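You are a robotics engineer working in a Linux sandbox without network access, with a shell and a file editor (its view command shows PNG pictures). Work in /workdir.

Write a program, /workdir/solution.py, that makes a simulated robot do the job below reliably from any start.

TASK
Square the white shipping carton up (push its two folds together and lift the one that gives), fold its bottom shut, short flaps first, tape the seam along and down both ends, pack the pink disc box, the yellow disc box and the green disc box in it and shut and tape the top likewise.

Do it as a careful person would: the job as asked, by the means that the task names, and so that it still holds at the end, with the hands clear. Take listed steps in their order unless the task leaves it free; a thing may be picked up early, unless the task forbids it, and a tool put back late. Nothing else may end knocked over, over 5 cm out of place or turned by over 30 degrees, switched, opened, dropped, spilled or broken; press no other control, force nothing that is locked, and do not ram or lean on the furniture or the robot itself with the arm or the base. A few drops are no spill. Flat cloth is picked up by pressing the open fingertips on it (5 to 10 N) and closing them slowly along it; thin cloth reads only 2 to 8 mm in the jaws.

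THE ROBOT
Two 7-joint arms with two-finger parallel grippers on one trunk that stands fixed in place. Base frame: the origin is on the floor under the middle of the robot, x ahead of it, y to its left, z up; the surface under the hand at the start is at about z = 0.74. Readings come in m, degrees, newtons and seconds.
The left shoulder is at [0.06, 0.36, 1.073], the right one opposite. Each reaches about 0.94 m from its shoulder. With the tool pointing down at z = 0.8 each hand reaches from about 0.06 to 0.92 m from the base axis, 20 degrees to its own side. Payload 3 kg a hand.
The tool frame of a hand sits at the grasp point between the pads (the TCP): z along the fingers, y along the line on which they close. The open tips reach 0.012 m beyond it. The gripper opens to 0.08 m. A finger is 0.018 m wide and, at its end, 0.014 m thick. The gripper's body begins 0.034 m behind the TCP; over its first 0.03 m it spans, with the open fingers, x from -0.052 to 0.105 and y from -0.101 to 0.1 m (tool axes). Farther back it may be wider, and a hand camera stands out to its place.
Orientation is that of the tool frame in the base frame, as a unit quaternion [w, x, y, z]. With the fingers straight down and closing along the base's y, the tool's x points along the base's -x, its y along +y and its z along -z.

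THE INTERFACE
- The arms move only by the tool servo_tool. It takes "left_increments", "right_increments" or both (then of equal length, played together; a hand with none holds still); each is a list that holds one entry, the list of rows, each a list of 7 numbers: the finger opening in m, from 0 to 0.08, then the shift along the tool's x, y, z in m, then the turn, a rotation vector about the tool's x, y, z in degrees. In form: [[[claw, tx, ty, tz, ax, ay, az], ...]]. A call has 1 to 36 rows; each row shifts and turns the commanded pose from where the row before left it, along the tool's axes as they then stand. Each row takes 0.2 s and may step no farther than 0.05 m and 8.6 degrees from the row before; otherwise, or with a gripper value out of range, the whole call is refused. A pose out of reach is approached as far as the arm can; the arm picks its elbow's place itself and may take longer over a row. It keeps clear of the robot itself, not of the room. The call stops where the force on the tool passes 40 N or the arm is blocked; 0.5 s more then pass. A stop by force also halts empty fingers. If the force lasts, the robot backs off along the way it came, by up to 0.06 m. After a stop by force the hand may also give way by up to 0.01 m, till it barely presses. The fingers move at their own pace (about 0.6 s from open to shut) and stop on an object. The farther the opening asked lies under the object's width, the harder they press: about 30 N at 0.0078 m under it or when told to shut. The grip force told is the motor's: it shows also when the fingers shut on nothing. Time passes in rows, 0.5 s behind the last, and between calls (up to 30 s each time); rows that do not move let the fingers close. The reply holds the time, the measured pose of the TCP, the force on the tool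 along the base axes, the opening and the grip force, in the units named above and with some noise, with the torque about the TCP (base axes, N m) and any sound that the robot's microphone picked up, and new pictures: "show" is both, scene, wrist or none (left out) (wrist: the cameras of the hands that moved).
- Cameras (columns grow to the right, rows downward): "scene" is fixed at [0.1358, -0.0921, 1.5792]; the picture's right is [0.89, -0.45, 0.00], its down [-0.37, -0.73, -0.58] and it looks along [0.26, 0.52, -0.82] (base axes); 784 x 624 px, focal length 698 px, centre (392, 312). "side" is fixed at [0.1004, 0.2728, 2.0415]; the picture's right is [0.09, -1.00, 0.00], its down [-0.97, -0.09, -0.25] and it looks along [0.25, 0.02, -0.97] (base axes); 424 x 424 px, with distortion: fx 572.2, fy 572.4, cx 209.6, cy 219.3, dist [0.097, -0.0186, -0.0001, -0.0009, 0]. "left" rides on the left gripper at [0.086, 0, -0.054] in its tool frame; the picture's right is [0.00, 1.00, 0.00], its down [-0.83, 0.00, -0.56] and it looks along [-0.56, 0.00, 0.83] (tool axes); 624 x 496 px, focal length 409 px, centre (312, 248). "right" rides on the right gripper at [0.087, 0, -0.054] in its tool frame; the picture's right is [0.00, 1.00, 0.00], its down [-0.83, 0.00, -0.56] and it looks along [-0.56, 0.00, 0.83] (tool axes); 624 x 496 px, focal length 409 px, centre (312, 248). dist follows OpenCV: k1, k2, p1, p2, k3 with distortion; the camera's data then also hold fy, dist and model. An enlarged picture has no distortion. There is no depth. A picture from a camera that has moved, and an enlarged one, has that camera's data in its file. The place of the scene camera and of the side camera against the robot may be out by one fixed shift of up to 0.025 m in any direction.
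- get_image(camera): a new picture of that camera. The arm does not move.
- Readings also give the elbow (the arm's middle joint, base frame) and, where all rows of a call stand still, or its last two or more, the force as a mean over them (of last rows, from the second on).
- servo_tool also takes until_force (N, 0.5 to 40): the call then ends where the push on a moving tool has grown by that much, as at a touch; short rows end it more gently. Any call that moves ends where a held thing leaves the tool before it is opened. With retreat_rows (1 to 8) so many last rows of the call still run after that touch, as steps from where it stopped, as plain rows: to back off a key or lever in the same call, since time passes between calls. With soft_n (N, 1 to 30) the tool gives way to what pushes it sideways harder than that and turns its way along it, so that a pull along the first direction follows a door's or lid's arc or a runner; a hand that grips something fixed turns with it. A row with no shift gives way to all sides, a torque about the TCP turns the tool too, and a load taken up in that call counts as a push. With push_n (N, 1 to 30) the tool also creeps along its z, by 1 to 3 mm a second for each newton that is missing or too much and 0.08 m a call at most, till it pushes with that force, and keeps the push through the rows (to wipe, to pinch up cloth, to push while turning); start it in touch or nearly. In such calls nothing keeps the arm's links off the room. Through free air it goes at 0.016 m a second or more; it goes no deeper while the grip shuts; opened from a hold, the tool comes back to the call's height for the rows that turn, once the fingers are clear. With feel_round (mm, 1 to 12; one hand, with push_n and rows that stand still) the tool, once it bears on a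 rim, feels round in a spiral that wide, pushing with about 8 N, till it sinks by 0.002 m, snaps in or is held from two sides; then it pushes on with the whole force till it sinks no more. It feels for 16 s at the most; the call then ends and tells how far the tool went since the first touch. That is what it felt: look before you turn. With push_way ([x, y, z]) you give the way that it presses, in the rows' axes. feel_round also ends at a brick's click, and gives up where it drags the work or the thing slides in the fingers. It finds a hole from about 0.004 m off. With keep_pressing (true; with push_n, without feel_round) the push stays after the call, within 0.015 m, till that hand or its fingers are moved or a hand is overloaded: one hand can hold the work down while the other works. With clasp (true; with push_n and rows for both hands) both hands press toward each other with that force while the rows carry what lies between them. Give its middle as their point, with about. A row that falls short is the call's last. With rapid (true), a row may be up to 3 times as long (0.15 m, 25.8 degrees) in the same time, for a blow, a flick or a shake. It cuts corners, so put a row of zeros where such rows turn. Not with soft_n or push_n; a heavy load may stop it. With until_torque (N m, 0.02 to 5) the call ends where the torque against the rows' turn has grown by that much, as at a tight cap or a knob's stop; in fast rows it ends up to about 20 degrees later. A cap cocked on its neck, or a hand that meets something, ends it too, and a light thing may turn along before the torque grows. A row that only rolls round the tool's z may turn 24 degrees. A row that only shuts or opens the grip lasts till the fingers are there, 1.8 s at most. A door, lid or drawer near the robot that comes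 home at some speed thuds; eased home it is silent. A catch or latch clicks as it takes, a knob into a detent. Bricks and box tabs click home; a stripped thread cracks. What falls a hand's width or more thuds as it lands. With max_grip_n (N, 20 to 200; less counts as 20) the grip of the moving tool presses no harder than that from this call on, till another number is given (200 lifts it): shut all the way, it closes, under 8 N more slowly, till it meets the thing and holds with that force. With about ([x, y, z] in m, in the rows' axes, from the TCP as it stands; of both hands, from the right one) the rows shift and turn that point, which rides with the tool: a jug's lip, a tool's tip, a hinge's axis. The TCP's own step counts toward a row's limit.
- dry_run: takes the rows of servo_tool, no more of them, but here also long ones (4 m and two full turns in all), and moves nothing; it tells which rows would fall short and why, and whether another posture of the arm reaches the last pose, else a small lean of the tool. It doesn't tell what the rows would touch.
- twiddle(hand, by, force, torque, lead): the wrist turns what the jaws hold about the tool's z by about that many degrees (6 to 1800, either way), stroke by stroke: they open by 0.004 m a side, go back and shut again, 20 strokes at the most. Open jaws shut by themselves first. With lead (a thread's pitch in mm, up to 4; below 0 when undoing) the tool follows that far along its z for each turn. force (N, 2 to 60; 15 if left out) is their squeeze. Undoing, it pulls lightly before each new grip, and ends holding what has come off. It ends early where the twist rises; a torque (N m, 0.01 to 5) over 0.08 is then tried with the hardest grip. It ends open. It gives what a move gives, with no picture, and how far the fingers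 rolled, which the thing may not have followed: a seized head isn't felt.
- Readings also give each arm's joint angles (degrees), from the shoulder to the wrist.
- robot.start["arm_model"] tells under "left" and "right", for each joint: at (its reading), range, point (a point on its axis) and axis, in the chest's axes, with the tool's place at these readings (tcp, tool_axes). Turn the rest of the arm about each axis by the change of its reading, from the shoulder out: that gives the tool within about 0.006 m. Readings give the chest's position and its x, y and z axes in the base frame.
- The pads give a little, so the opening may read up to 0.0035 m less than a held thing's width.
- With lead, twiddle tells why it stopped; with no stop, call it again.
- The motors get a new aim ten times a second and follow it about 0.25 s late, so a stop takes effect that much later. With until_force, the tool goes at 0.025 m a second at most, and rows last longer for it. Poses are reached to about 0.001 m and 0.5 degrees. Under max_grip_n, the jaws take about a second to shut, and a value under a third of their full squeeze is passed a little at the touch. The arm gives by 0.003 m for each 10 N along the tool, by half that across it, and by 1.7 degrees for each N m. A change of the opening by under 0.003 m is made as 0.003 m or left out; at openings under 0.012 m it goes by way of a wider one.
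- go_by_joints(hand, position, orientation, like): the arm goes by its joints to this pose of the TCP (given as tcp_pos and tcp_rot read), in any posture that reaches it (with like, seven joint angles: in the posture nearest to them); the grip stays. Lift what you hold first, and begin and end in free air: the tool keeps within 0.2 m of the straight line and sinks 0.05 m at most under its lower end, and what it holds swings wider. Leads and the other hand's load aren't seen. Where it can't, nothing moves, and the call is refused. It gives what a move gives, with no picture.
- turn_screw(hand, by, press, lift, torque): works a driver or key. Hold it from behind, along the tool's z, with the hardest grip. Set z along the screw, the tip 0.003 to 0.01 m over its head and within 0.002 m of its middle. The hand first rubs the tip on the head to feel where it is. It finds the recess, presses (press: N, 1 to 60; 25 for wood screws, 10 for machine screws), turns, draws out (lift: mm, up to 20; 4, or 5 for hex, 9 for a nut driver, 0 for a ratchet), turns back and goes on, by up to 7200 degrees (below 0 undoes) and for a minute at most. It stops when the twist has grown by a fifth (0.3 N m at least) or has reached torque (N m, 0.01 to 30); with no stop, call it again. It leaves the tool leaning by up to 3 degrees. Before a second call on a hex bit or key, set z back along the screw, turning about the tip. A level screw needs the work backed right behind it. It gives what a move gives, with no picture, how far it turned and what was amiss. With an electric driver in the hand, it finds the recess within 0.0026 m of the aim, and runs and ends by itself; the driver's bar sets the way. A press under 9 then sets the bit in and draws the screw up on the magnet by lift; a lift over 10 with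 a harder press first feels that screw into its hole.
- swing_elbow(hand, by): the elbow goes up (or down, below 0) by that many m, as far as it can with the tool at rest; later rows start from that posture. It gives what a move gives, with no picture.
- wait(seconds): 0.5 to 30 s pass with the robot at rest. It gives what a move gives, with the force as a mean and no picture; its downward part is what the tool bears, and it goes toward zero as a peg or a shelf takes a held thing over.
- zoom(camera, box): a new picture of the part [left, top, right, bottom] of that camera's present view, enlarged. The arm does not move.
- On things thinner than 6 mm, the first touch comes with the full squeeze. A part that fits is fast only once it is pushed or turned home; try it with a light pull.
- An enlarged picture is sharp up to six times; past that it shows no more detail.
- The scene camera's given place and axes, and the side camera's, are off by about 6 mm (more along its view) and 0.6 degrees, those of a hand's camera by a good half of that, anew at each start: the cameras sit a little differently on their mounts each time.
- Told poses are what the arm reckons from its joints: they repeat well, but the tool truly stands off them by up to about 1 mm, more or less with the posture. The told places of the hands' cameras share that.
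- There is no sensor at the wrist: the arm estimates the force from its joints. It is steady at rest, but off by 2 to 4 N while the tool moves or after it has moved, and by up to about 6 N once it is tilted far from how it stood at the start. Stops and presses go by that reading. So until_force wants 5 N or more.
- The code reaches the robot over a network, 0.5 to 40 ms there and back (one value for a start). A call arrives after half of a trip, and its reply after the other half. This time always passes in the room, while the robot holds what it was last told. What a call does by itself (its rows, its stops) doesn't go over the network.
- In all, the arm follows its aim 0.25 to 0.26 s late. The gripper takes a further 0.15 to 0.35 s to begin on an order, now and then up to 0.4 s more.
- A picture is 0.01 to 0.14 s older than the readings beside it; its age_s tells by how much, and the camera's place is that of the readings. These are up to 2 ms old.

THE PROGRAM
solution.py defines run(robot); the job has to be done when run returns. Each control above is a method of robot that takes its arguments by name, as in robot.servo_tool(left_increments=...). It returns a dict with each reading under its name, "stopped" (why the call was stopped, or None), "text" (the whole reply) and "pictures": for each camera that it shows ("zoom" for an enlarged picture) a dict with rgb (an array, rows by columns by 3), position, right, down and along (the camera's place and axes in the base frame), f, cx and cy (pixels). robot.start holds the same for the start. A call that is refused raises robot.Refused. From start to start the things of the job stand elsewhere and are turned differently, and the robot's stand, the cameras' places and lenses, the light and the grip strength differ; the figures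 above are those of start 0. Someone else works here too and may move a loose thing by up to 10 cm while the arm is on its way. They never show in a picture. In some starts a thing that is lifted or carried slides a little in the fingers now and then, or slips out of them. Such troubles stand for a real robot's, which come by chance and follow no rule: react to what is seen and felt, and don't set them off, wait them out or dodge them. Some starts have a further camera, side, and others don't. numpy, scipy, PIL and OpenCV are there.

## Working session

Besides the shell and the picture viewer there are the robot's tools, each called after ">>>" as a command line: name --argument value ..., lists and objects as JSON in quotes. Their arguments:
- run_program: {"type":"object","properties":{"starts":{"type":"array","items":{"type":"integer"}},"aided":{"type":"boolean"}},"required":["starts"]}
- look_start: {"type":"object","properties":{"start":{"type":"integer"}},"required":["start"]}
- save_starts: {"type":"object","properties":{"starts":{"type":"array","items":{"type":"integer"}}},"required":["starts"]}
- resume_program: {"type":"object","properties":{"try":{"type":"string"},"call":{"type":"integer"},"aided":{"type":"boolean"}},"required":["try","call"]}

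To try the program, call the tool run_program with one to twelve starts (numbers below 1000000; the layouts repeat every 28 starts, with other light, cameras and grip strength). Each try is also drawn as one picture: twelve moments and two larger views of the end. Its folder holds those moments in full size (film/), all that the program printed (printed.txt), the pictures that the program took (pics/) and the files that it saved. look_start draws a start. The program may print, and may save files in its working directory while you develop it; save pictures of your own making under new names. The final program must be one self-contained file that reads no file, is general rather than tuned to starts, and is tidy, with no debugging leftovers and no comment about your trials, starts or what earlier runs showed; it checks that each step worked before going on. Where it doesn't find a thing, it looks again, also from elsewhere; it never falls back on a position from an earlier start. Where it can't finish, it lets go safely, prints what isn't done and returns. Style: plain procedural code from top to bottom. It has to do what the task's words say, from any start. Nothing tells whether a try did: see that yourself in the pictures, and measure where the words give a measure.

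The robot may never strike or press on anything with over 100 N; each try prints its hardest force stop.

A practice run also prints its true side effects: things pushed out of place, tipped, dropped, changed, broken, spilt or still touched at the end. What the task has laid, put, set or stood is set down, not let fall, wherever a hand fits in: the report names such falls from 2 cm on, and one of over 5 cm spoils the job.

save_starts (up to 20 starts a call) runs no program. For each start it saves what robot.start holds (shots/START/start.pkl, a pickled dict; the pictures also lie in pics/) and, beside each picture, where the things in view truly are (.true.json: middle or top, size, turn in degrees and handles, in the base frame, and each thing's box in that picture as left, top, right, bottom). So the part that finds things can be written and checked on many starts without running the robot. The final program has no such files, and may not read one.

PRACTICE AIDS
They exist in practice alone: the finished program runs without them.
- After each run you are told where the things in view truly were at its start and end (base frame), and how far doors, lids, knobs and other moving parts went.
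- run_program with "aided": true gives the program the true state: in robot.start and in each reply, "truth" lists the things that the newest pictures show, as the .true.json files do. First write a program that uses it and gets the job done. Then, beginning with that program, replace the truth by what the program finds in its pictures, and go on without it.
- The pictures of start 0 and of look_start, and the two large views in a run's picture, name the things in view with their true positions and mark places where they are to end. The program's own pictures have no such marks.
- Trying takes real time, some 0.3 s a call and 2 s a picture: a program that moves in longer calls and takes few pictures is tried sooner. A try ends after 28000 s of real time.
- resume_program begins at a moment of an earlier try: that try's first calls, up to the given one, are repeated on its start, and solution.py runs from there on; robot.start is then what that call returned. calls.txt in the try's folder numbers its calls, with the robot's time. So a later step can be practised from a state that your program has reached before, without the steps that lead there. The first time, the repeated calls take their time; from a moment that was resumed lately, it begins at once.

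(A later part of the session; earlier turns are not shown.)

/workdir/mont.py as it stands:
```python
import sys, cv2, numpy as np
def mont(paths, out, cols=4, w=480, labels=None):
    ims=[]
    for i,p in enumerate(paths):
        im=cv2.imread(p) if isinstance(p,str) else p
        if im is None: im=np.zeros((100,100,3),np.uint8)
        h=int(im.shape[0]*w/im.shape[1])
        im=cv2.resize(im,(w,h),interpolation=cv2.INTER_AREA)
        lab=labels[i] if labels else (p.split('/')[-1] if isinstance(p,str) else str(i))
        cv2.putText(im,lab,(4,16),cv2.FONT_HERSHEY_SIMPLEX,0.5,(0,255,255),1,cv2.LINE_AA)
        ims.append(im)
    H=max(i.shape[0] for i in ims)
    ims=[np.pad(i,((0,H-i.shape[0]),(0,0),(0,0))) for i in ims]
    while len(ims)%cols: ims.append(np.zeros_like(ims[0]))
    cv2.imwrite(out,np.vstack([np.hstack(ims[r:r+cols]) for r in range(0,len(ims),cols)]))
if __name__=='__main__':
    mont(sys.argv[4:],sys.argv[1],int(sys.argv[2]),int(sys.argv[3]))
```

View /workdir/v/a.png

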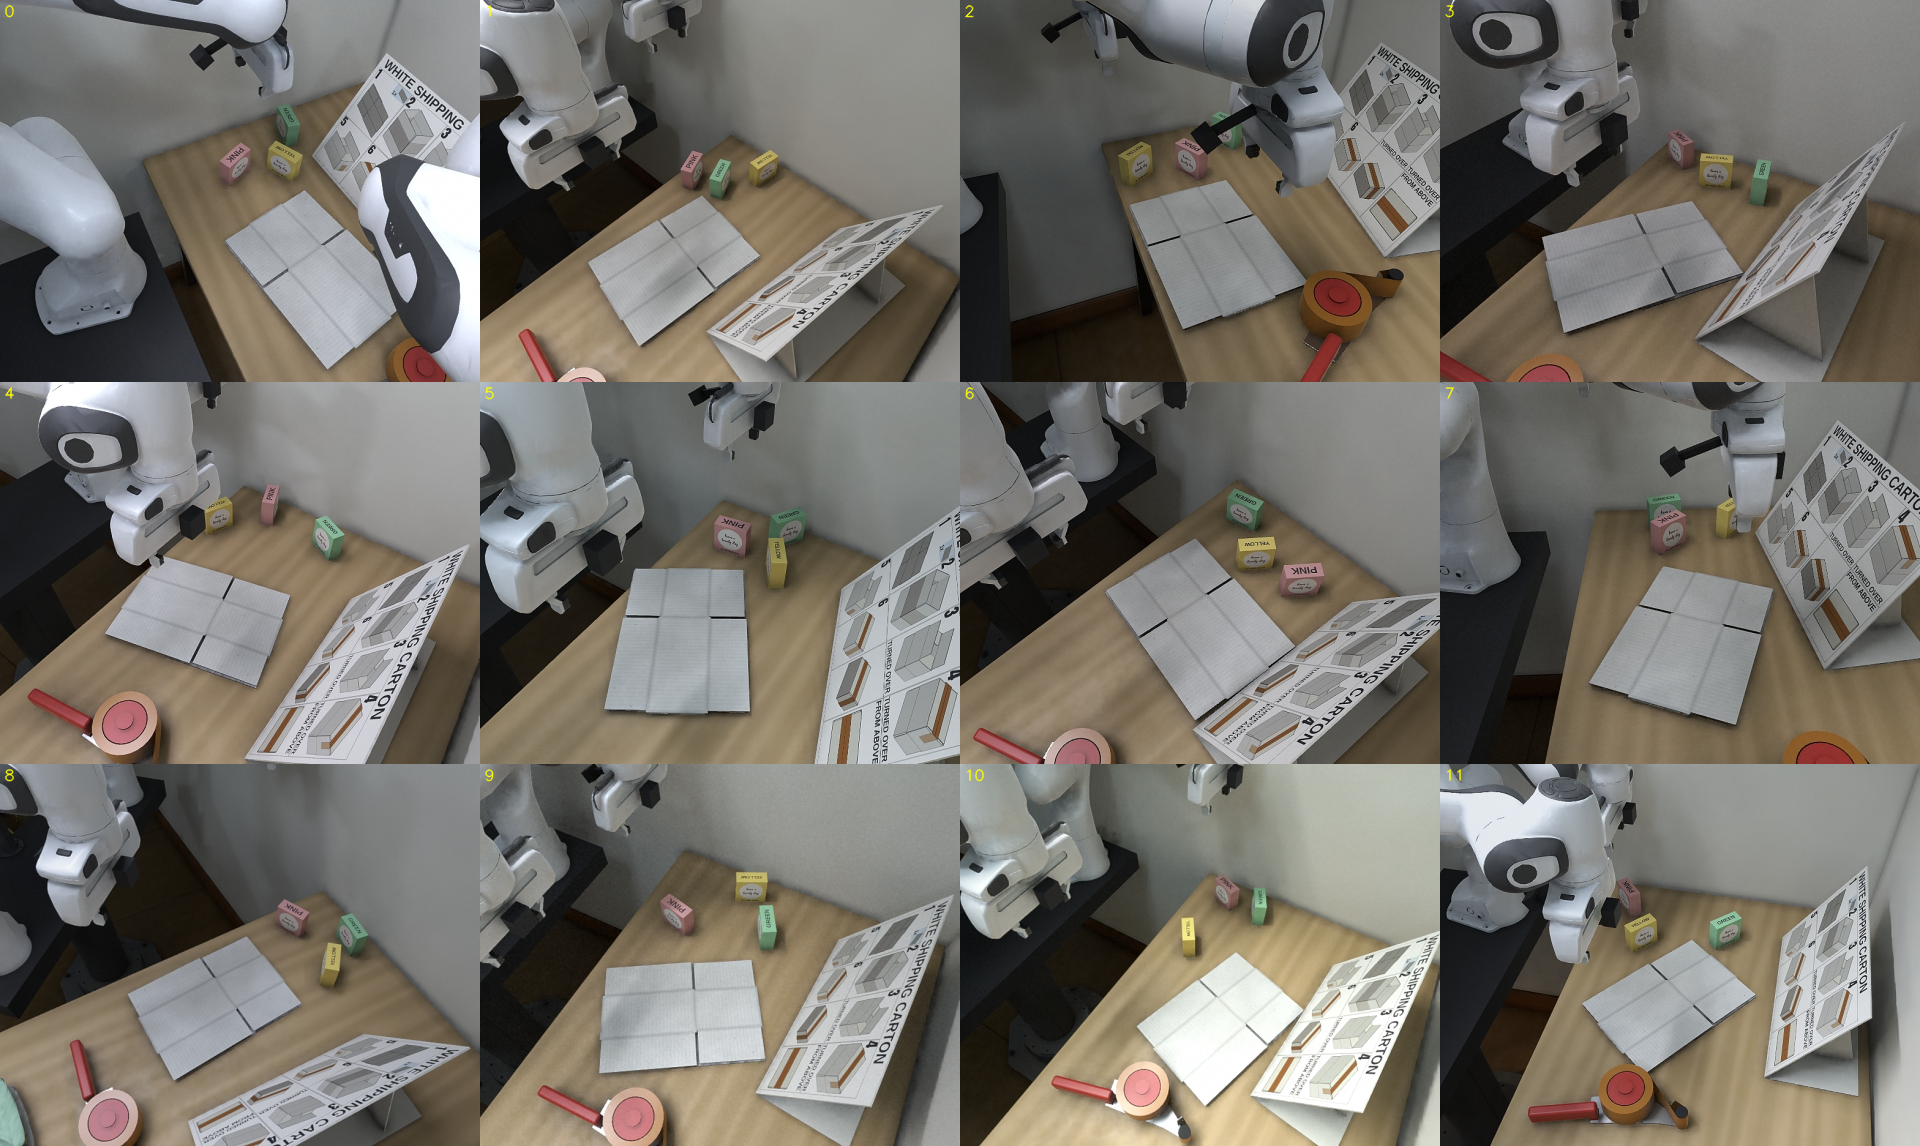

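View /workdir/v/b.png

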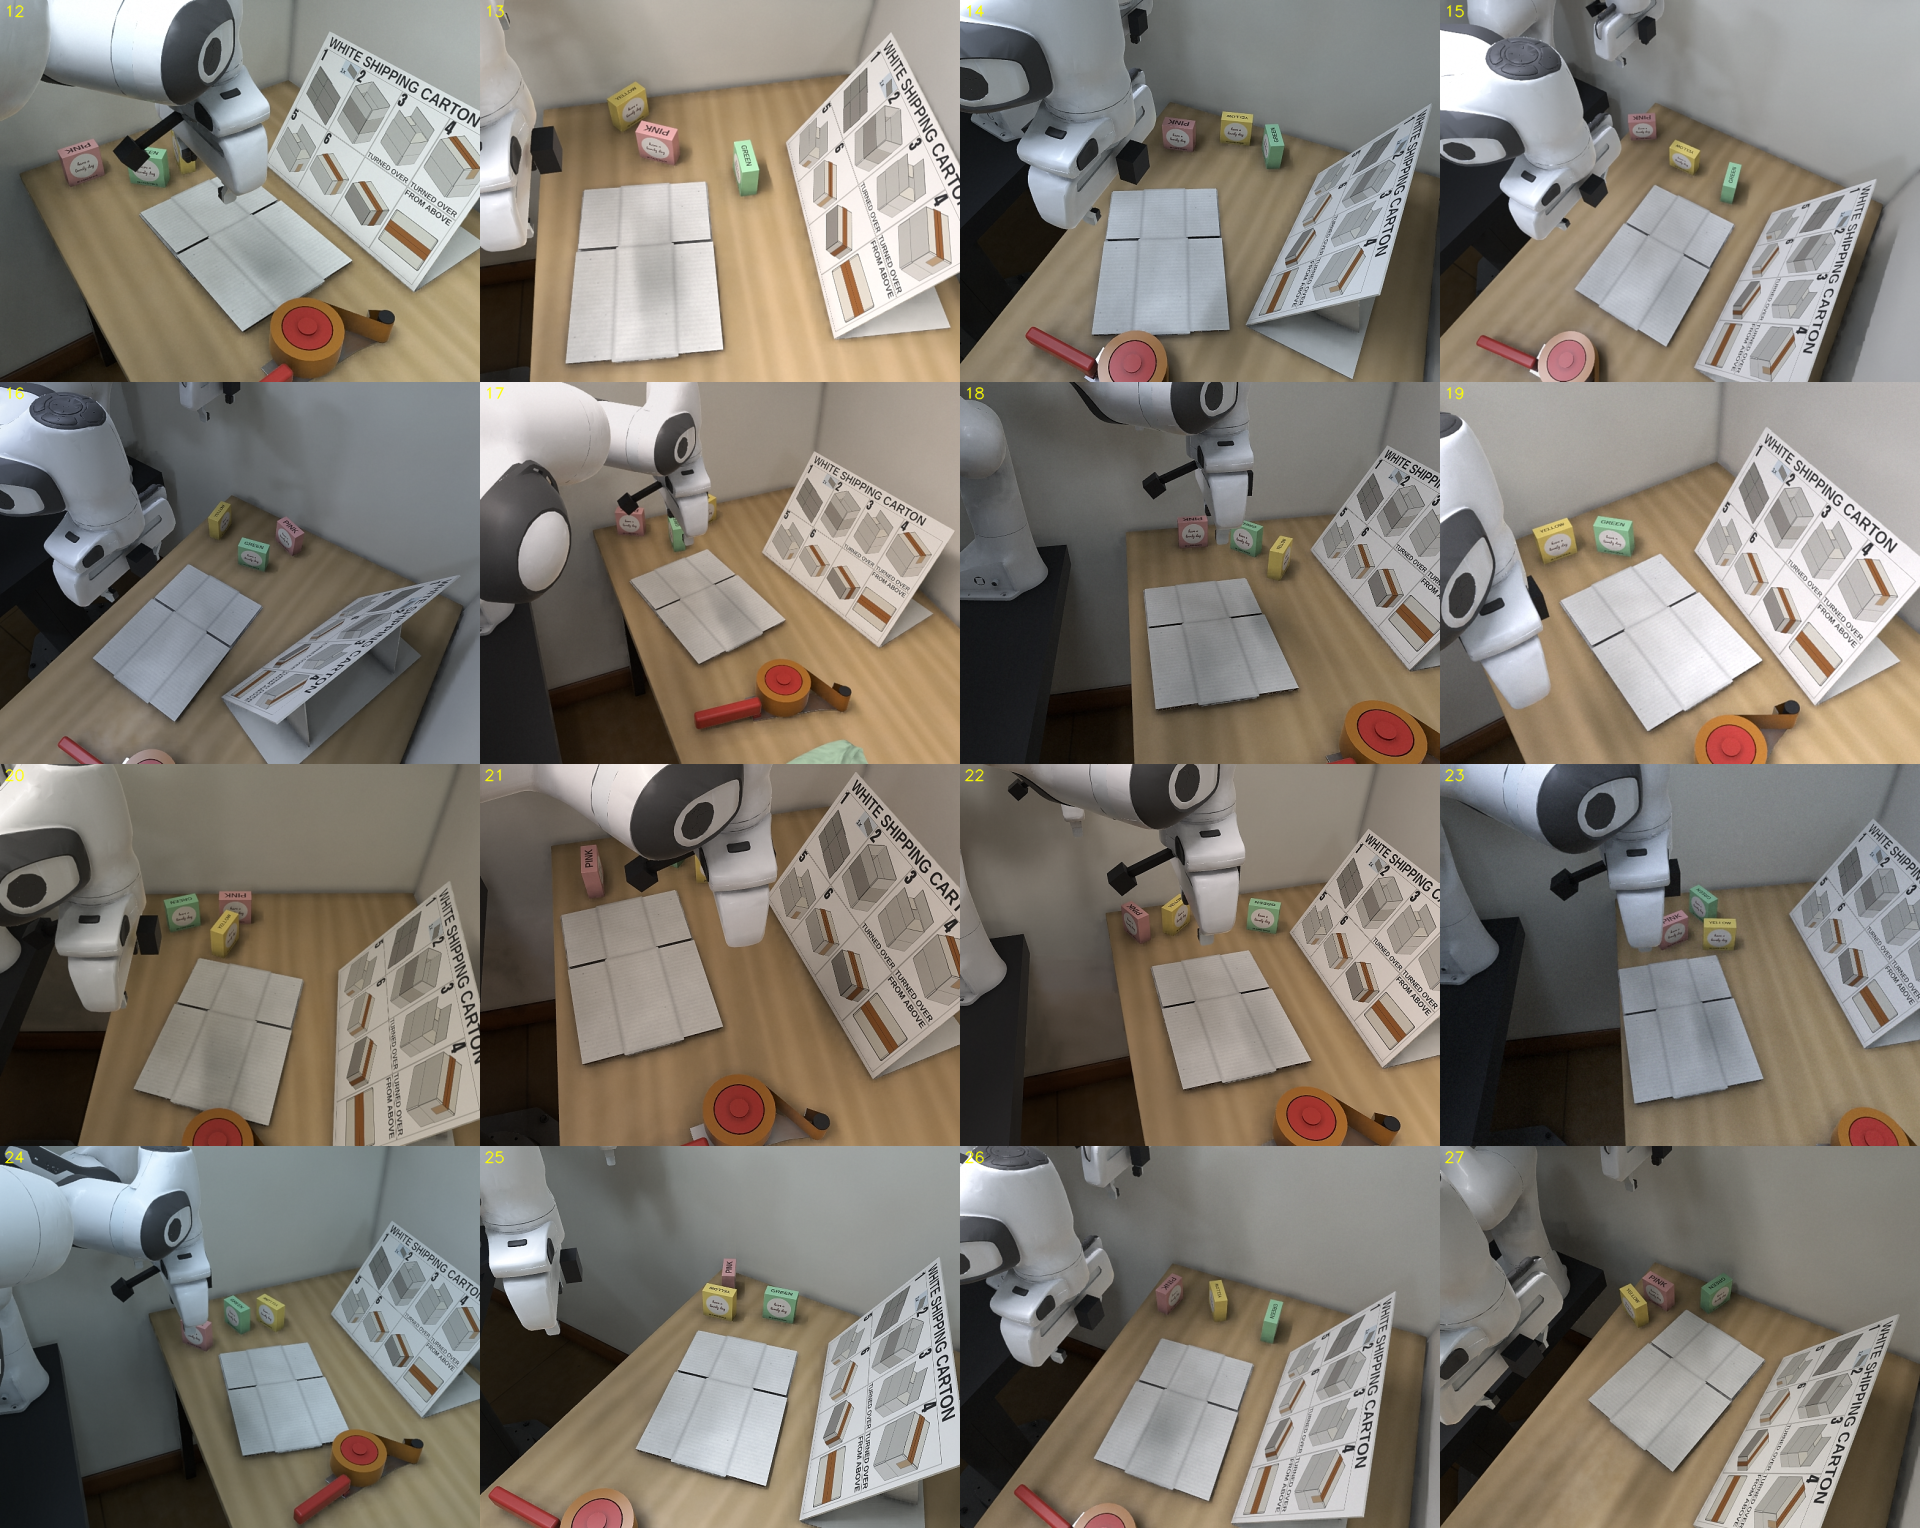

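```bash
mkdir -p /workdir/src; cd /workdir; cat > src/lib0.py <<'EOF'
import numpy as np, cv2, pickle
from scipy.spatial.transform import Rotation as Rot

S = {}
def Rq(q): return Rot.from_quat([q[1], q[2], q[3], q[0]]).as_matrix()
def qR(R):
    x, y, z, w = Rot.from_matrix(R).as_quat(); return [w, x, y, z]
def rot(axis, deg):
    a = np.array(axis, float); return Rot.from_rotvec(a / np.linalg.norm(a) * np.radians(deg)).as_matrix()
def unit(v):
    v = np.array(v, float); return v / np.linalg.norm(v)
def frame(z, y=None, x=None):
    z = unit(z)
    if y is not None:
        y = np.array(y, float); y = unit(y - z * (y @ z)); x = np.cross(y, z)
    else:
        x = np.array(x, float); x = unit(x - z * (x @ z)); y = np.cross(z, x)
    return np.column_stack([x, y, z])
DOWN = frame([0, 0, -1], [0, 1, 0])
def init(robot):
    S['robot'] = robot; S['last'] = robot.start
    for h in ('left', 'right'):
        S[h] = [np.array(robot.start[h + '_tcp_pos']), Rq(robot.start[h + '_tcp_rot']), min(0.08, robot.start[h + '_gripper_width'])]
def meas(h):
    r = S['last']; return np.array(r[h + '_tcp_pos']), Rq(r[h + '_tcp_rot'])
def move(h, p, R, g=None, step=0.04, **kw):
    p0, R0 = meas(h); g = S[h][2] if g is None else g
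    p = np.array(p, float)
    rv = Rot.from_matrix(R0.T @ R).as_rotvec()
    n = int(max(1, np.ceil(np.linalg.norm(p - p0) / step), np.ceil(np.degrees(np.linalg.norm(rv)) / 8)))
    rows = []; pa, Ra = p0, R0
    for i in range(1, n + 1):
        pb = p0 + (p - p0) * i / n; Rb = R0 @ Rot.from_rotvec(rv * i / n).as_matrix()
        rows.append([g, *(Ra.T @ (pb - pa)), *np.degrees(Rot.from_matrix(Ra.T @ Rb).as_rotvec())]); pa, Ra = pb, Rb
    S[h][2] = g
    for k in range(0, n, 36):
        r = S['robot'].servo_tool(**{h + '_increments': [[[float(v) for v in row] for row in rows[k:k + 36]]]}, **kw); S['last'] = r
    return r
def save(name, pic):
    cv2.imwrite(name + '.png', pic['rgb'][:, :, ::-1]); pickle.dump(pic, open(name + '.pkl', 'wb'))
EOF
cat src/lib0.py > solution.py; cat >> solution.py <<'EOF'
def run(robot):
    init(robot)
    print(robot.start.get('truth'))
    r = move('right', [0.40, -0.25, 1.05], DOWN); print(r['text'])
    r = move('left', [0.40, 0.26, 1.05], frame([0.1,0,-1],[0,1,0]), show='both'); print(r['text'])
    r = robot.get_image(camera='side'); print(r['text']); print(r.keys())
    r = move('left', [0.35, 0.55, 1.15], DOWN)
    r = robot.zoom(camera='side', box=[150,5,370,160]); save('leaflet', r['pictures']['zoom']); print(r['text'])
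    r = robot.zoom(camera='scene', box=[500,80,784,360]); save('leaflet2', r['pictures']['zoom'])
    r = move('right', [0.45, -0.08, 0.98], frame([-0.5,0,-0.85],[0,1,0]), show='wrist'); save('gun_top', r['pictures']['right'])
    r = move('right', [0.55, -0.08, 0.90], frame([-0.5,0,-0.85],[0,1,0]), show='wrist'); save('gun_top2', r['pictures']['right'])
    r = move('right', [0.45, -0.08, 0.90], frame([-0.5,0,-0.85],[0,1,0]), show='wrist'); save('gun_top3', r['pictures']['right'])
    r = move('right', [0.50, -0.18, 0.88], frame([0,0.3,-0.85],x=[0,-1,0]), show='wrist'); save('gun_side', r['pictures']['right']); print(r['text'])
    r = move('right', [0.50, -0.22, 0.80], frame([0,0.5,-0.85],x=[0,-1,0]), show='wrist'); save('gun_side2', r['pictures']['right']); print(r['text'])
    r = move('right', [0.50, -0.1, 0.95], DOWN)
    r = move('right', [0.46, -0.02, 0.82], frame([0,0.5,-0.85],x=[0,-1,0]), show='wrist'); save('carton_side', r['pictures']['right']); print(r['text'])
EOF
```

```text
(no output)
```

>>> run_program --starts '[0]' --aided true

```text
start 0: the program ran to its end; ended at 21 s after 13 calls; force stops 0; side effects: none; picture: runs/003_start0/film.png
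truly, at the start (base frame, m): white shipping carton middle [0.442, 0.258, 0.741], turned -80.0 degrees; disc box middle [0.413, 0.495, 0.778], turned -157.0 degrees; white shipping carton inside top [0.398, 0.251, 0.813], turned -80.0 degrees; disc box middle [0.524, 0.452, 0.778], turned 118.0 degrees; disc box middle [0.592, 0.554, 0.778], turned 82.0 degrees; white shipping carton back wall middle [0.466, 0.12, 0.75], turned to 178.0 degrees (shut 90.0, open 0.0); white shipping carton back top flap middle [0.55, 0.135, 0.75], turned to 0.0 degrees (shut 90.0, open 0.0); red tape gun middle [0.47, -0.081, 0.769], turned -4.0 degrees; white shipping carton back bottom flap middle [0.382, 0.106, 0.75], turned to 0.0 degrees (shut 90.0, open 0.0); leaflet middle [0.724, 0.256, 0.873], turned -87.0 degrees; white shipping carton front top flap middle [0.526, 0.273, 0.741], turned to 0.0 degrees (shut 90.0, open 0.0); white shipping carton left wall middle [0.437, 0.288, 0.747], turned to 2.0 degrees (shut 90.0, open 0.0); white shipping carton left top flap middle [0.517, 0.302, 0.747], turned to 0.0 degrees (shut 90.0, open 0.0); white shipping carton front bottom flap middle [0.358, 0.244, 0.741], turned to 0.0 degrees (shut 90.0, open 0.0); white shipping carton left bottom flap middle [0.356, 0.274, 0.747], turned to 0.0 degrees (shut 90.0, open 0.0)
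truly, at the end (base frame, m): white shipping carton middle [0.442, 0.258, 0.741], turned -80.0 degrees; disc box middle [0.413, 0.495, 0.778], turned -157.0 degrees; white shipping carton inside top [0.398, 0.251, 0.813], turned -80.0 degrees; disc box middle [0.524, 0.452, 0.778], turned 118.0 degrees; disc box middle [0.592, 0.554, 0.778], turned 82.0 degrees; red tape gun middle [0.47, -0.081, 0.769], turned -4.0 degrees; white shipping carton right wall middle [0.471, 0.091, 0.744], turned to 2.0 degrees (shut 90.0, open 0.0); white shipping carton right bottom flap middle [0.39, 0.077, 0.744], turned to -0.0 degrees (shut 90.0, open 0.0); white shipping carton back wall middle [0.466, 0.12, 0.75], turned to 178.0 degrees (shut 90.0, open 0.0); white shipping carton back bottom flap middle [0.382, 0.106, 0.75], turned to 0.0 degrees (shut 90.0, open 0.0); white shipping carton back top flap middle [0.55, 0.135, 0.75], turned to 0.0 degrees (shut 90.0, open 0.0); white shipping carton front bottom flap middle [0.358, 0.244, 0.741], turned to 0.0 degrees (shut 90.0, open 0.0); white shipping carton front top flap middle [0.526, 0.273, 0.741], turned to 0.0 degrees (shut 90.0, open 0.0); white shipping carton left wall middle [0.437, 0.288, 0.747], turned to 2.0 degrees (shut 90.0, open 0.0); white shipping carton left bottom flap middle [0.356, 0.274, 0.747], turned to 0.0 degrees (shut 90.0, open 0.0); white shipping carton left top flap middle [0.517, 0.302, 0.747], turned to 0.0 degrees (shut 90.0, open 0.0)
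truly, parts that move: white shipping carton back wall turns from 90 (shut) to 0 (open) degrees: 178 at the start, 178 to 178 on the way, 178 at the end; white shipping carton back top flap turns from 90 (shut) to 0 (open) degrees: 0 at the start, 0 to 0 on the way, 0 at the end; white shipping carton back bottom flap turns from 90 (shut) to 0 (open) degrees: 0 at the start, 0 to 0 on the way, 0 at the end; white shipping carton front top flap turns from 90 (shut) to 0 (open) degrees: 0 at the start, 0 to 0 on the way, 0 at the end; white shipping carton left wall turns from 90 (shut) to 0 (open) degrees: 2 at the start, 2 to 2 on the way, 2 at the end; white shipping carton left top flap turns from 90 (shut) to 0 (open) degrees: 0 at the start, 0 to 0 on the way, 0 at the end; white shipping carton front bottom flap turns from 90 (shut) to 0 (open) degrees: 0 at the start, 0 to 0 on the way, 0 at the end; white shipping carton left bottom flap turns from 90 (shut) to 0 (open) degrees: 0 at the start, 0 to 0 on the way, 0 at the end
aken
dict_keys(['stopped', 'text', 'taken', 'truth', 'pictures'])
1.94 times; it has an f, cx and cy of its own
time_s: 13.8
left_tcp_pos: [0.3506, 0.5496, 1.149]
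left_tcp_rot: [0.0, 0.0, 1.0, -0.001]
left_ft_force: [0.9, -5.3, -0.5]
left_torque: [0.17, 0.22, -0.18]
left_gripper_width: 0.0801
left_finger_force: 0.1
left_joint angles: [-14.5, -40.2, -14.8, 142.8, -9.7, 76.7, -23.7]
left_elbow: [-0.084, 0.3441, 1.3659]
right_tcp_pos: [0.5, -0.1797, 0.8792]
right_tcp_rot: [-0.119, 0.699, -0.695, -0.12]
right_ft_force: [-0.5, 0.9, -2.7]
right_torque: [-0.31, -0.19, 0.06]
right_gripper_width: 0.0801
right_finger_force: 0.1
right_joint angles: [15.6, 6.9, 4.9, 143.9, 40.1, 28.1, -105.3]
right_elbow: [0.173, -0.3208, 1.377]
right joints allow a turn about the tool's z of: [220.0, -100.0]
chest position: [-0.0002, -0.0001, 1.0731]
chest axes: [[1.0, 0.0, 0.0], [0.0, 1.0, 0.0002], [0.0, -0.0002, 1.0]]
time_s: 15.0
left_tcp_pos: [0.3506, 0.5496, 1.149]
left_tcp_rot: [0.0, 0.0, 1.0, 0.0]
left_ft_force: [-0.1, -5.5, -0.4]
left_torque: [0.25, 0.2, -0.09]
left_gripper_width: 0.0801
left_finger_force: 0.0
left_joint angles: [-14.5, -40.2, -14.8, 142.8, -9.7, 76.7, -23.7]
left_elbow: [-0.084, 0.3441, 1.3659]
right_tcp_pos: [0.5004, -0.2187, 0.8024]
right_tcp_rot: [0.184, -0.681, 0.686, 0.18]
right_ft_force: [-0.9, 3.3, 5.6]
right_torque: [-0.9, -0.09, 0.02]
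right_gripper_width: 0.0801
right_finger_force: 0.1
right_joint angles: [9.4, 19.0, 4.8, 140.5, 67.3, 29.6, -138.1]
right_elbow: [0.237, -0.3241, 1.345]
right joints allow a turn about the tool's z of: [260.0, -70.0]
chest position: [-0.0002, -0.0001, 1.0731]
chest axes: [[1.0, 0.0, 0.0], [0.0, 1.0, 0.0002], [0.0, -0.0002, 1.0]]
time_s: 20.9
left_tcp_pos: [0.3506, 0.5496, 1.149]
left_tcp_rot: [0.0, 0.0, 1.0, -0.001]
left_ft_force: [0.2, -6.3, -0.7]
left_torque: [0.3, 0.11, -0.12]
left_gripper_width: 0.0801
left_finger_force: 0.1
left_joint angles: [-14.5, -40.2, -14.8, 142.8, -9.7, 76.7, -23.7]
left_elbow: [-0.0838, 0.3449, 1.3659]
right_tcp_pos: [0.4593, -0.0187, 0.8202]
right_tcp_rot: [-0.19, 0.683, -0.68, -0.187]
right_ft_force: [-1.3, 1.9, -0.1]
right_torque: [-0.28, -0.33, 0.1]
right_gripper_width: 0.0801
right_finger_force: 0.1
right_joint angles: [10.7, 24.5, 30.3, 134.7, 69.7, 13.0, -120.7]
right_elbow: [0.2441, -0.2829, 1.331]
right joints allow a turn about the tool's z of: [240.0, -190.0]
chest position: [-0.0003, -0.0001, 1.0731]
chest axes: [[1.0, 0.0, 0.0001], [0.0, 1.0, 0.0002], [-0.0001, -0.0002, 1.0]]
```

```bash
cd /workdir; ls -R runs/003_start0; cat runs/003_start0/calls.txt; head -c 5000 runs/003_start0/printed.txt | tail -c 3000
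```

```text
runs/003_start0:
calls.txt
carton_side.pkl
carton_side.png
film
film.png
gun_side.pkl
gun_side.png
gun_side2.pkl
gun_side2.png
gun_top.pkl
gun_top.png
gun_top2.pkl
gun_top2.png
gun_top3.pkl
gun_top3.png
leaflet.pkl
leaflet.png
leaflet2.pkl
leaflet2.png
pics
printed.txt
solution.py

runs/003_start0/film:
00_0s.png
01_0s.png
02_4s.png
03_4s.png
04_9s.png
05_9s.png
06_15s.png
07_15s.png
08_21s.png
09_21s.png
10_21s.png
11_21s.png

runs/003_start0/pics:
000_left.json
000_left.png
000_right.json
000_right.png
000_scene.json
000_scene.png
000_side.json
000_side.png
002_left.json
002_left.png
002_scene.json
002_scene.png
003_side.json
003_side.png
005_zoom.json
005_zoom.png
006_zoom.json
006_zoom.png
007_right.json
007_right.png
008_right.json
008_right.png
010_right.json
010_right.png
011_right.json
011_right.png
012_right.json
012_right.png
015_right.json
015_right.png
1 2.4 s servo_tool
2 3.9 s servo_tool
3 4.0 s get_image
4 6.1 s servo_tool
5 6.1 s zoom
6 6.2 s zoom
7 7.9 s servo_tool
8 9.3 s servo_tool
9 10.7 s servo_tool
10 13.8 s servo_tool
11 15.0 s servo_tool
12 17.9 s servo_tool
13 20.9 s servo_tool
 -0.17, 0.0], 'pivot': [0.449, 0.219, 0.748], 'now': 2.0, 'shut_open': [90.0, 0.0]}, {'name': 'white shipping carton left top flap', 'centre': [0.517, 0.302, 0.747], 'handles': [[0.544, 0.307, 0.747]], 'moves': 'turns', 'axis': [-0.17, 0.98, -0.03], 'pivot': [0.482, 0.296, 0.747], 'now': 0.0, 'shut_open': [90.0, 0.0]}, {'name': 'white shipping carton front bottom flap', 'centre': [0.358, 0.244, 0.741], 'handles': [[0.325, 0.271, 0.741]], 'moves': 'turns', 'axis': [-0.17, 0.99, 0.0], 'pivot': [0.393, 0.25, 0.741], 'now': 0.0, 'shut_open': [90.0, 0.0]}, {'name': 'white shipping carton left bottom flap', 'centre': [0.356, 0.274, 0.747], 'handles': [[0.333, 0.247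, 0.748]], 'moves': 'turns', 'axis': [0.17, -0.98, 0.03], 'pivot': [0.391, 0.28, 0.747], 'now': 0.0, 'shut_open': [90.0, 0.0]}]
time_s: 2.4
left_tcp_pos: [0.4167, 0.4401, 1.0913]
left_tcp_rot: [-0.001, 0.0, 1.0, 0.0]
left_ft_force: [-0.4, 0.4, 0.4]
left_torque: [0.01, 0.01, -0.18]
left_gripper_width: 0.0801
left_finger_force: 0.1
left_joint angles: [-10.0, -33.6, -2.4, 148.0, -1.5, 65.7, -11.3]
left_elbow: [-0.0449, 0.3449, 1.3821]
right_tcp_pos: [0.4001, -0.2501, 1.0495]
right_tcp_rot: [0.001, -0.001, 1.0, 0.002]
right_ft_force: [0.9, 0.9, -0.7]
right_torque: [-0.28, -0.06, -0.01]
right_gripper_width: 0.0801
right_finger_force: 0.2
right_joint angles: [25.9, -33.3, -7.8, 153.9, -4.8, 59.1, 21.7]
right_elbow: [-0.0299, -0.416, 1.382]
right joints allow a turn about the tool's z of: [150.0, -280.0]
chest position: [-0.0001, 0.0004, 1.0731]
chest axes: [[1.0, -0.0001, -0.0001], [0.0001, 1.0, -0.0003], [0.0001, 0.0003, 1.0]]
time_s: 3.9
left_tcp_pos: [0.3998, 0.2594, 1.0497]
left_tcp_rot: [0.051, -0.001, 0.999, 0.003]
left_ft_force: [0.0, 1.3, 0.2]
left_torque: [-0.07, 0.07, -0.09]
left_gripper_width: 0.0801
left_finger_force: 0.0
left_joint angles: [2.1, -38.1, 15.1, 157.9, 9.3, 54.0, 9.5]
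left_elbow: [-0.073, 0.3429, 1.371]
right_tcp_pos: [0.4001, -0.2505, 1.0497]
right_tcp_rot: [0.0, 0.0, 1.0, 0.0]
right_ft_force: [0.3, 1.2, 0.1]
right_torque: [-0.35, -0.17, 0.02]
right_gripper_width: 0.0801
right_finger_force: 0.1
right_joint angles: [25.8, -33.2, -7.7, 153.8, -4.9, 59.3, 21.9]
right_elbow: [-0.0291, -0.416, 1.382]
left joints allow a turn about the tool's z of: [280.0, -150.0]
chest position: [-0.0003, 0.0001, 1.0731]
chest axes: [[1.0, 0.0, 0.0001], [0.0, 1.0, 0.0], [-0.0001, 0.0, 1.0]]
taken
dict_keys(['stopped', 'text', 'taken', 'truth', 'pictures'])
1.94 times; it has an f, cx and cy of its own
time_s: 13.8
left_tcp_pos: [0.3506, 0.5496, 1.149]
left_tcp_rot: [0.0, 0.0, 1.0, -0.001]
left_ft_force: [0.9, -5.3, -0.5]
left_torque: [0.17, 0.22, -0.18]
left_gripper_width: 0.0801
left_finger_force: 0.1
left_joint angles: [-14.5, -40.2, -14.8, 142.8, -9.7, 76.7, -23.7]
left_elbow: [-0.084, 0.3441, 1.3659]
right_tcp_pos: [0.5, -0.1797, 0.8792]
right_tcp_rot: [-0.119, 0.699, -0.695, -0.12]
right_ft_force: [-0.5, 0.9, -2.7]
right_torque: [-0.31, -0.19, 0.06]
right_gripper_width: 0.0801
right_finge
```

View /workdir/runs/003_start0/film.png

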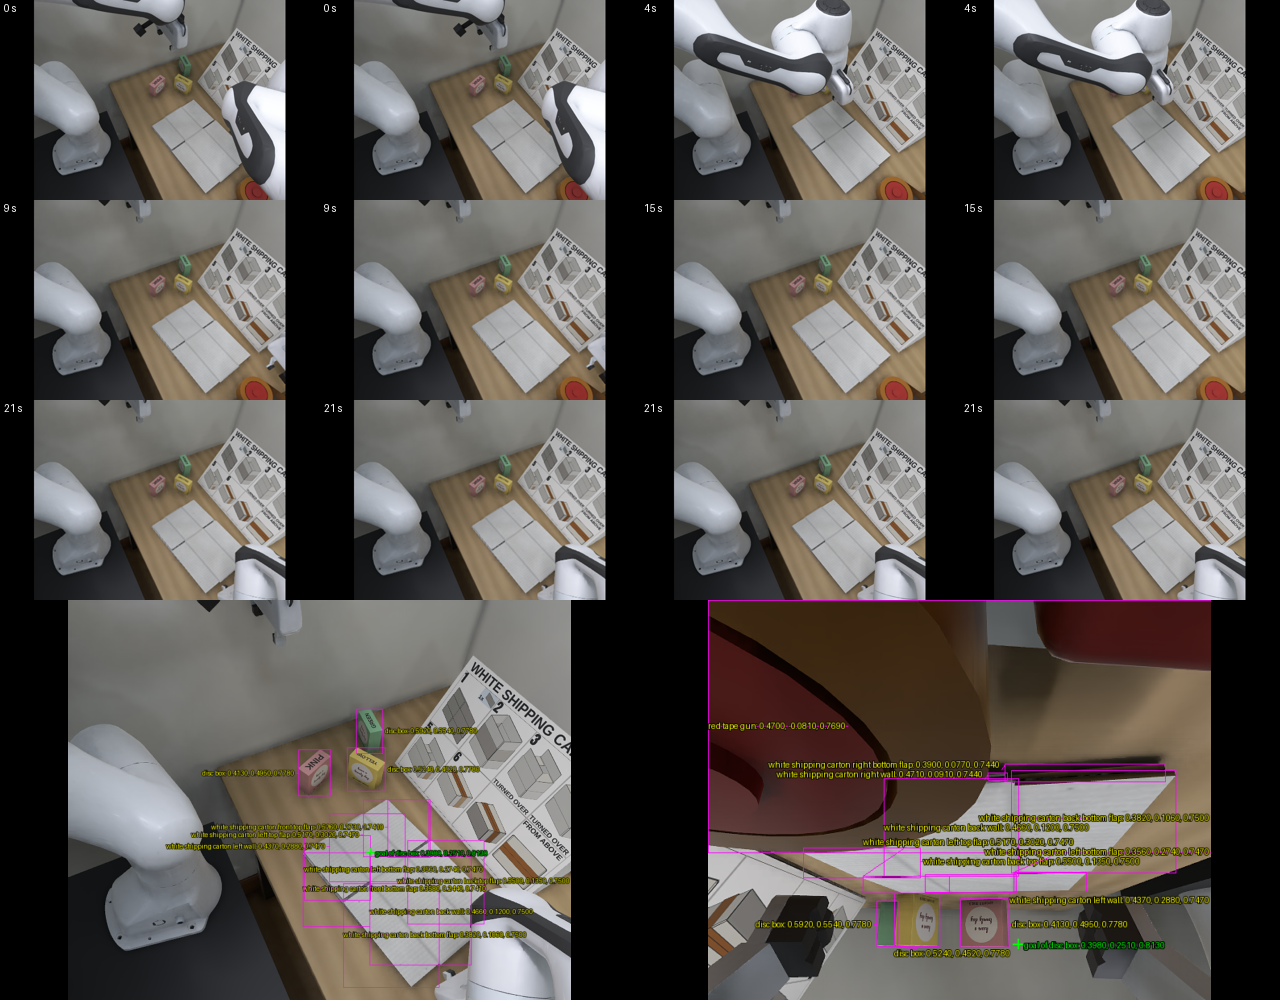

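```bash
cd /workdir; R=runs/003_start0; python3 mont.py v/a.png 3 640 $R/leaflet.png $R/leaflet2.png $R/gun_top.png $R/gun_top2.png $R/gun_top3.png $R/gun_side.png $R/gun_side2.png $R/carton_side.png $R/pics/002_left.png
```

```text
(no output)
```

View /workdir/v/a.png

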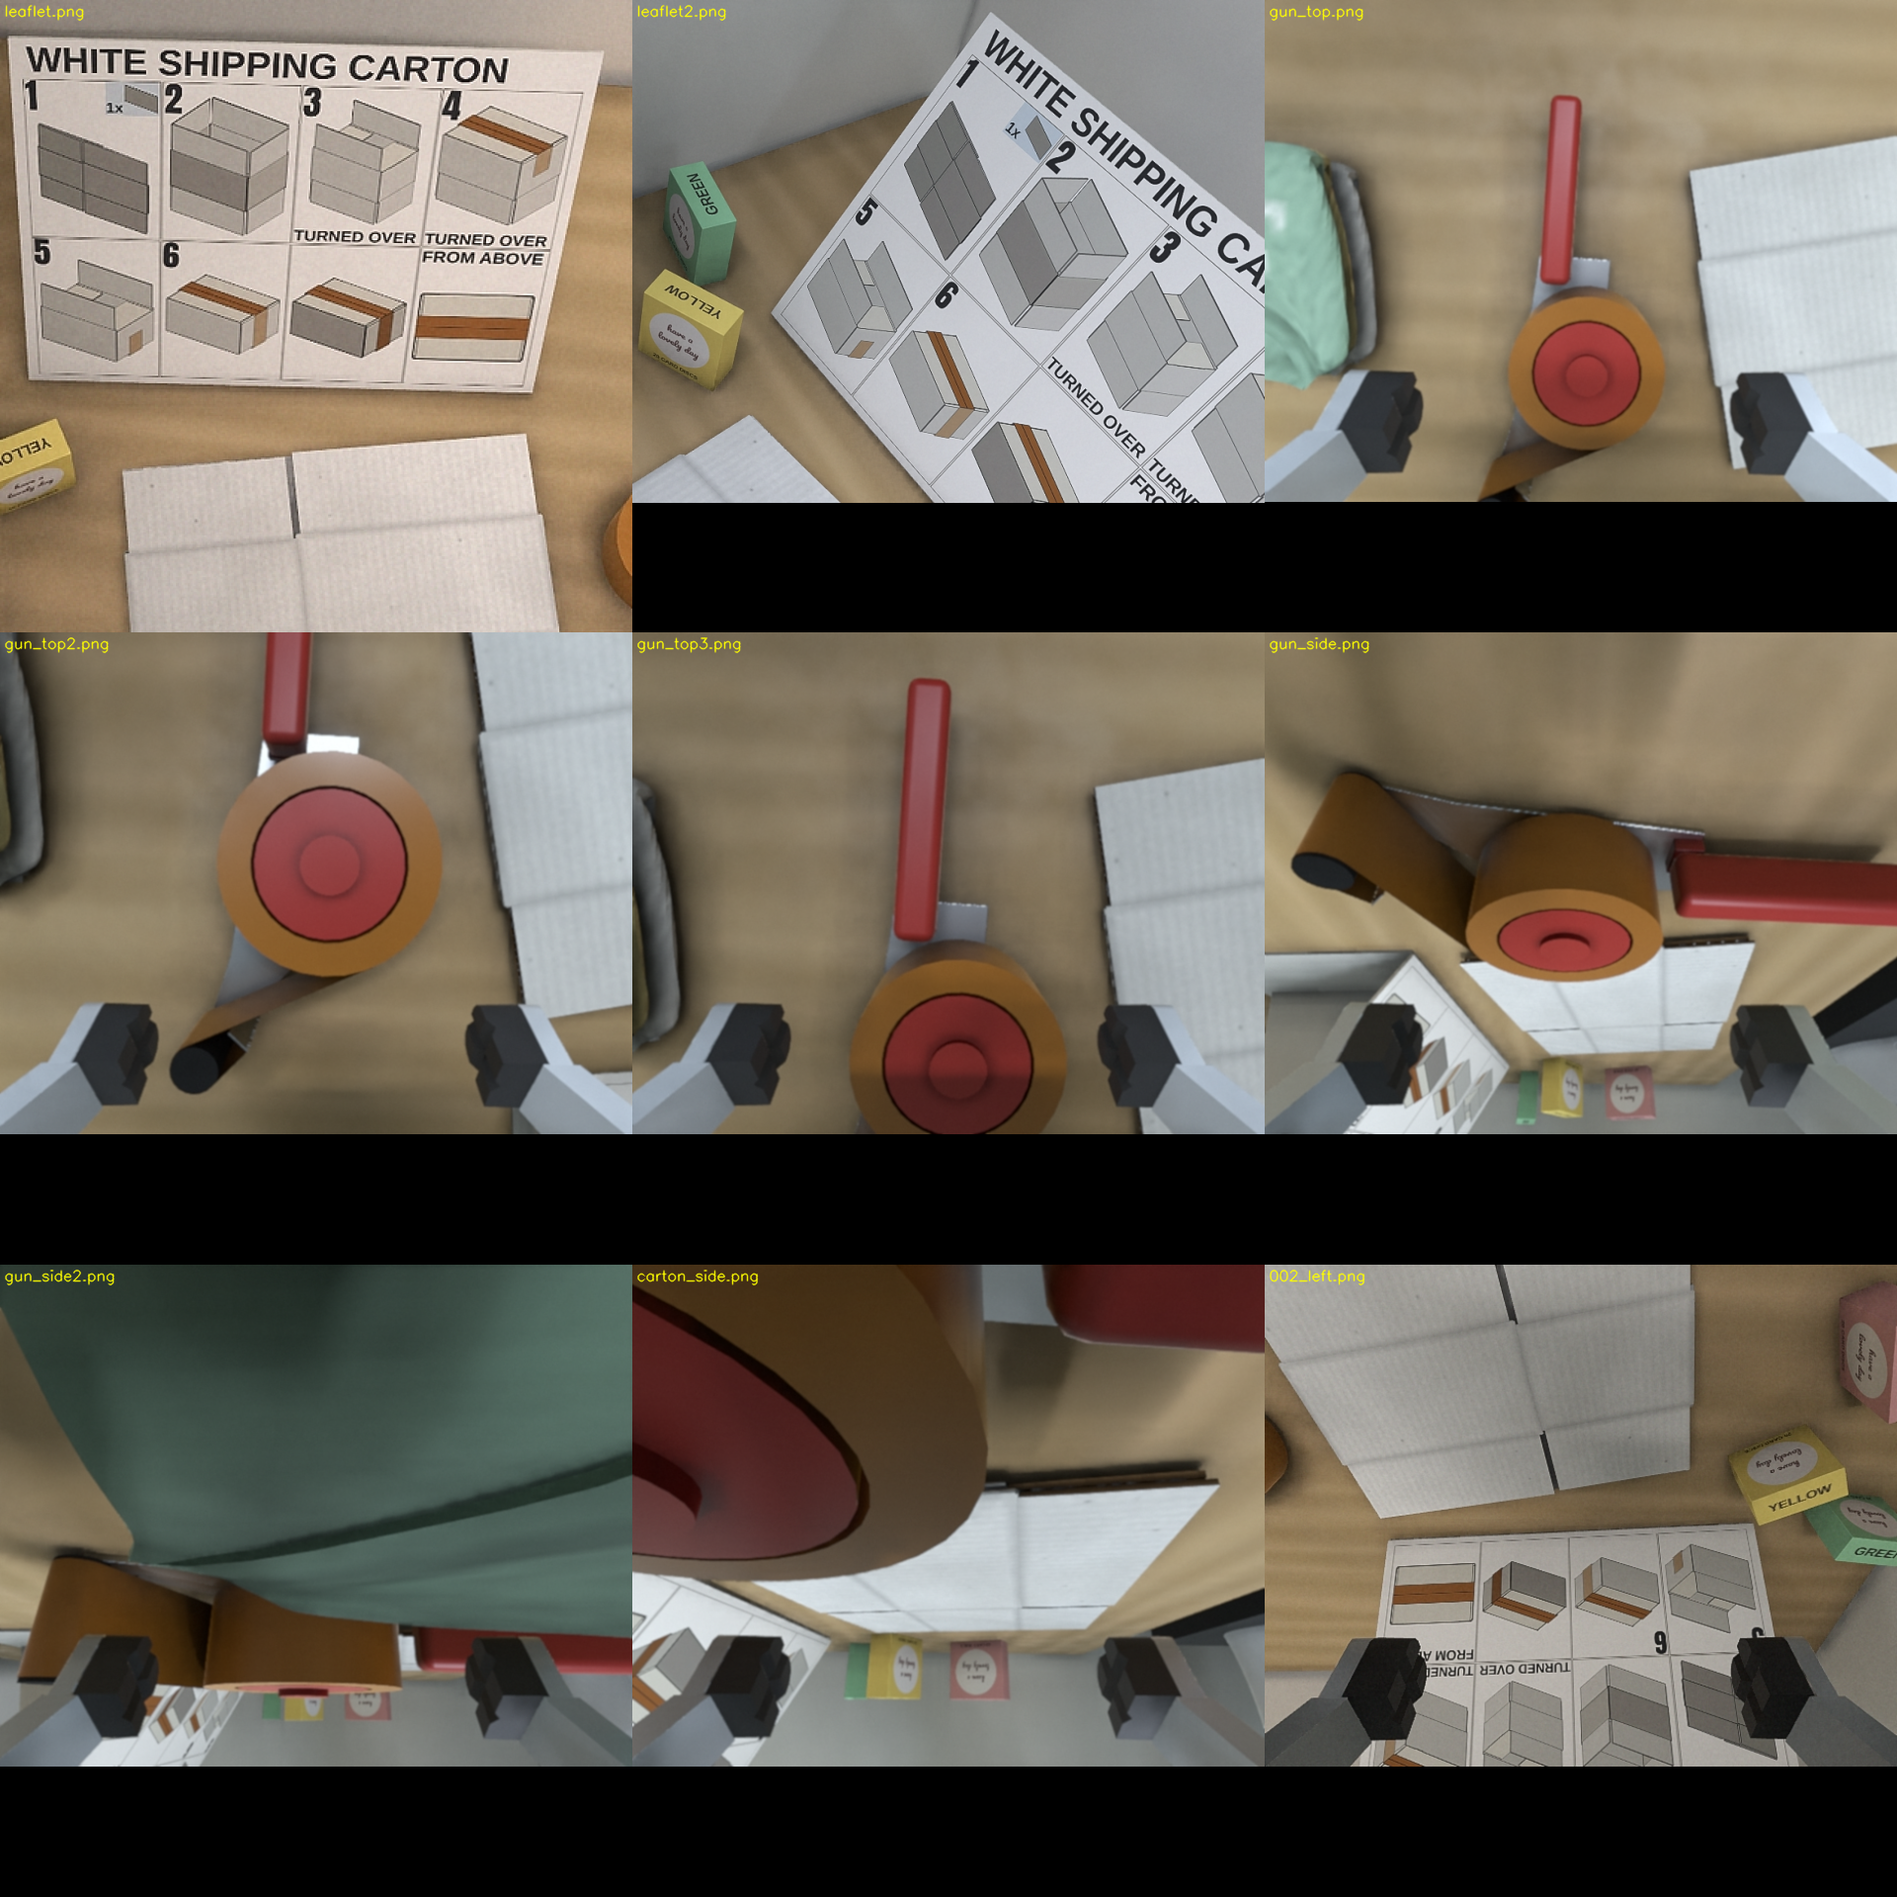

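```bash
cd /workdir; cat >> src/lib0.py <<'EOF'
CAM_P = np.array([0.0865, 0, -0.054])
CAM_R = np.column_stack([[0, 1, 0], [-0.828, 0, -0.5607], [-0.5607, 0, 0.828]])
def cam_pose(eye, target, right):
    Rc = frame(np.array(target, float) - eye, x=right); R = Rc @ CAM_R.T
    return np.array(eye) - R @ CAM_P, R
def zoom_at(h, P, half, name):
    p, R = meas(h); d = (R @ CAM_R).T @ (np.array(P) - p - R @ CAM_P)
    u, v = 312 + 409 * d[0] / d[2], 248 + 409 * d[1] / d[2]
    r = S['robot'].zoom(camera=h, box=[int(u - half), int(v - half * .8), int(u + half), int(v + half * .8)]); save(name, r['pictures']['zoom'])
EOF
cat src/lib0.py > solution.py; cat >> solution.py <<'EOF'
def run(robot):
    init(robot)
    N = np.array([0.605,-0.135,0.77])
    move('left', [0.35, 0.45, 1.15], DOWN)
    move('right', *cam_pose([0.60,-0.125,1.0],[0.60,-0.125,0.74],[0,1,0])); zoom_at('right', N, 70, 'nose_top')
    r = move('right', *cam_pose([0.47,-0.09,1.10],[0.47,-0.09,0.74],[0,1,0]), show='wrist'); save('gun_all', r['pictures']['right'])
    # pick up
    Rg = rot([0,0,1], -4) @ DOWN
    move('right', [0.376,-0.093,0.90], Rg, 0.06)
    move('right', [0.376,-0.093,0.769], Rg, 0.06)
    r = move('right', [0.376,-0.093,0.769], Rg, 0.0); print(r['text'])
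    r = move('right', [0.376,-0.093,0.95], Rg, 0.0, show='wrist'); print(r['text']); save('held', r['pictures']['right'])
    r = robot.wait(seconds=1); print(r['text'])
    R2 = rot([0,0,1], 60) @ DOWN
    r = move('right', [0.30,-0.1,0.95], R2, 0.0, show='wrist'); print(r['text']); print([t for t in r['truth'] if 'gun' in t['name']])
    N = np.array([0.30,-0.1,0.95]) + rot([0,0,1],60) @ np.array([0.235,-0.025,0])
    for i,(e,rt) in enumerate([([0,0,0.22],[-1,0,0]), ([0.0,0.15,0.12],[-1,0,0]), ([0.0,0.2,0.02],[-1,0,0]), ([-0.12,0.12,0.1],[-1,-1,0])]):
        r = move('left', *cam_pose(N+e, N, rt)); print(r['text'])
        zoom_at('left', N, 90, 'nose%d'%i)
EOF
```

```text
(no output)
```

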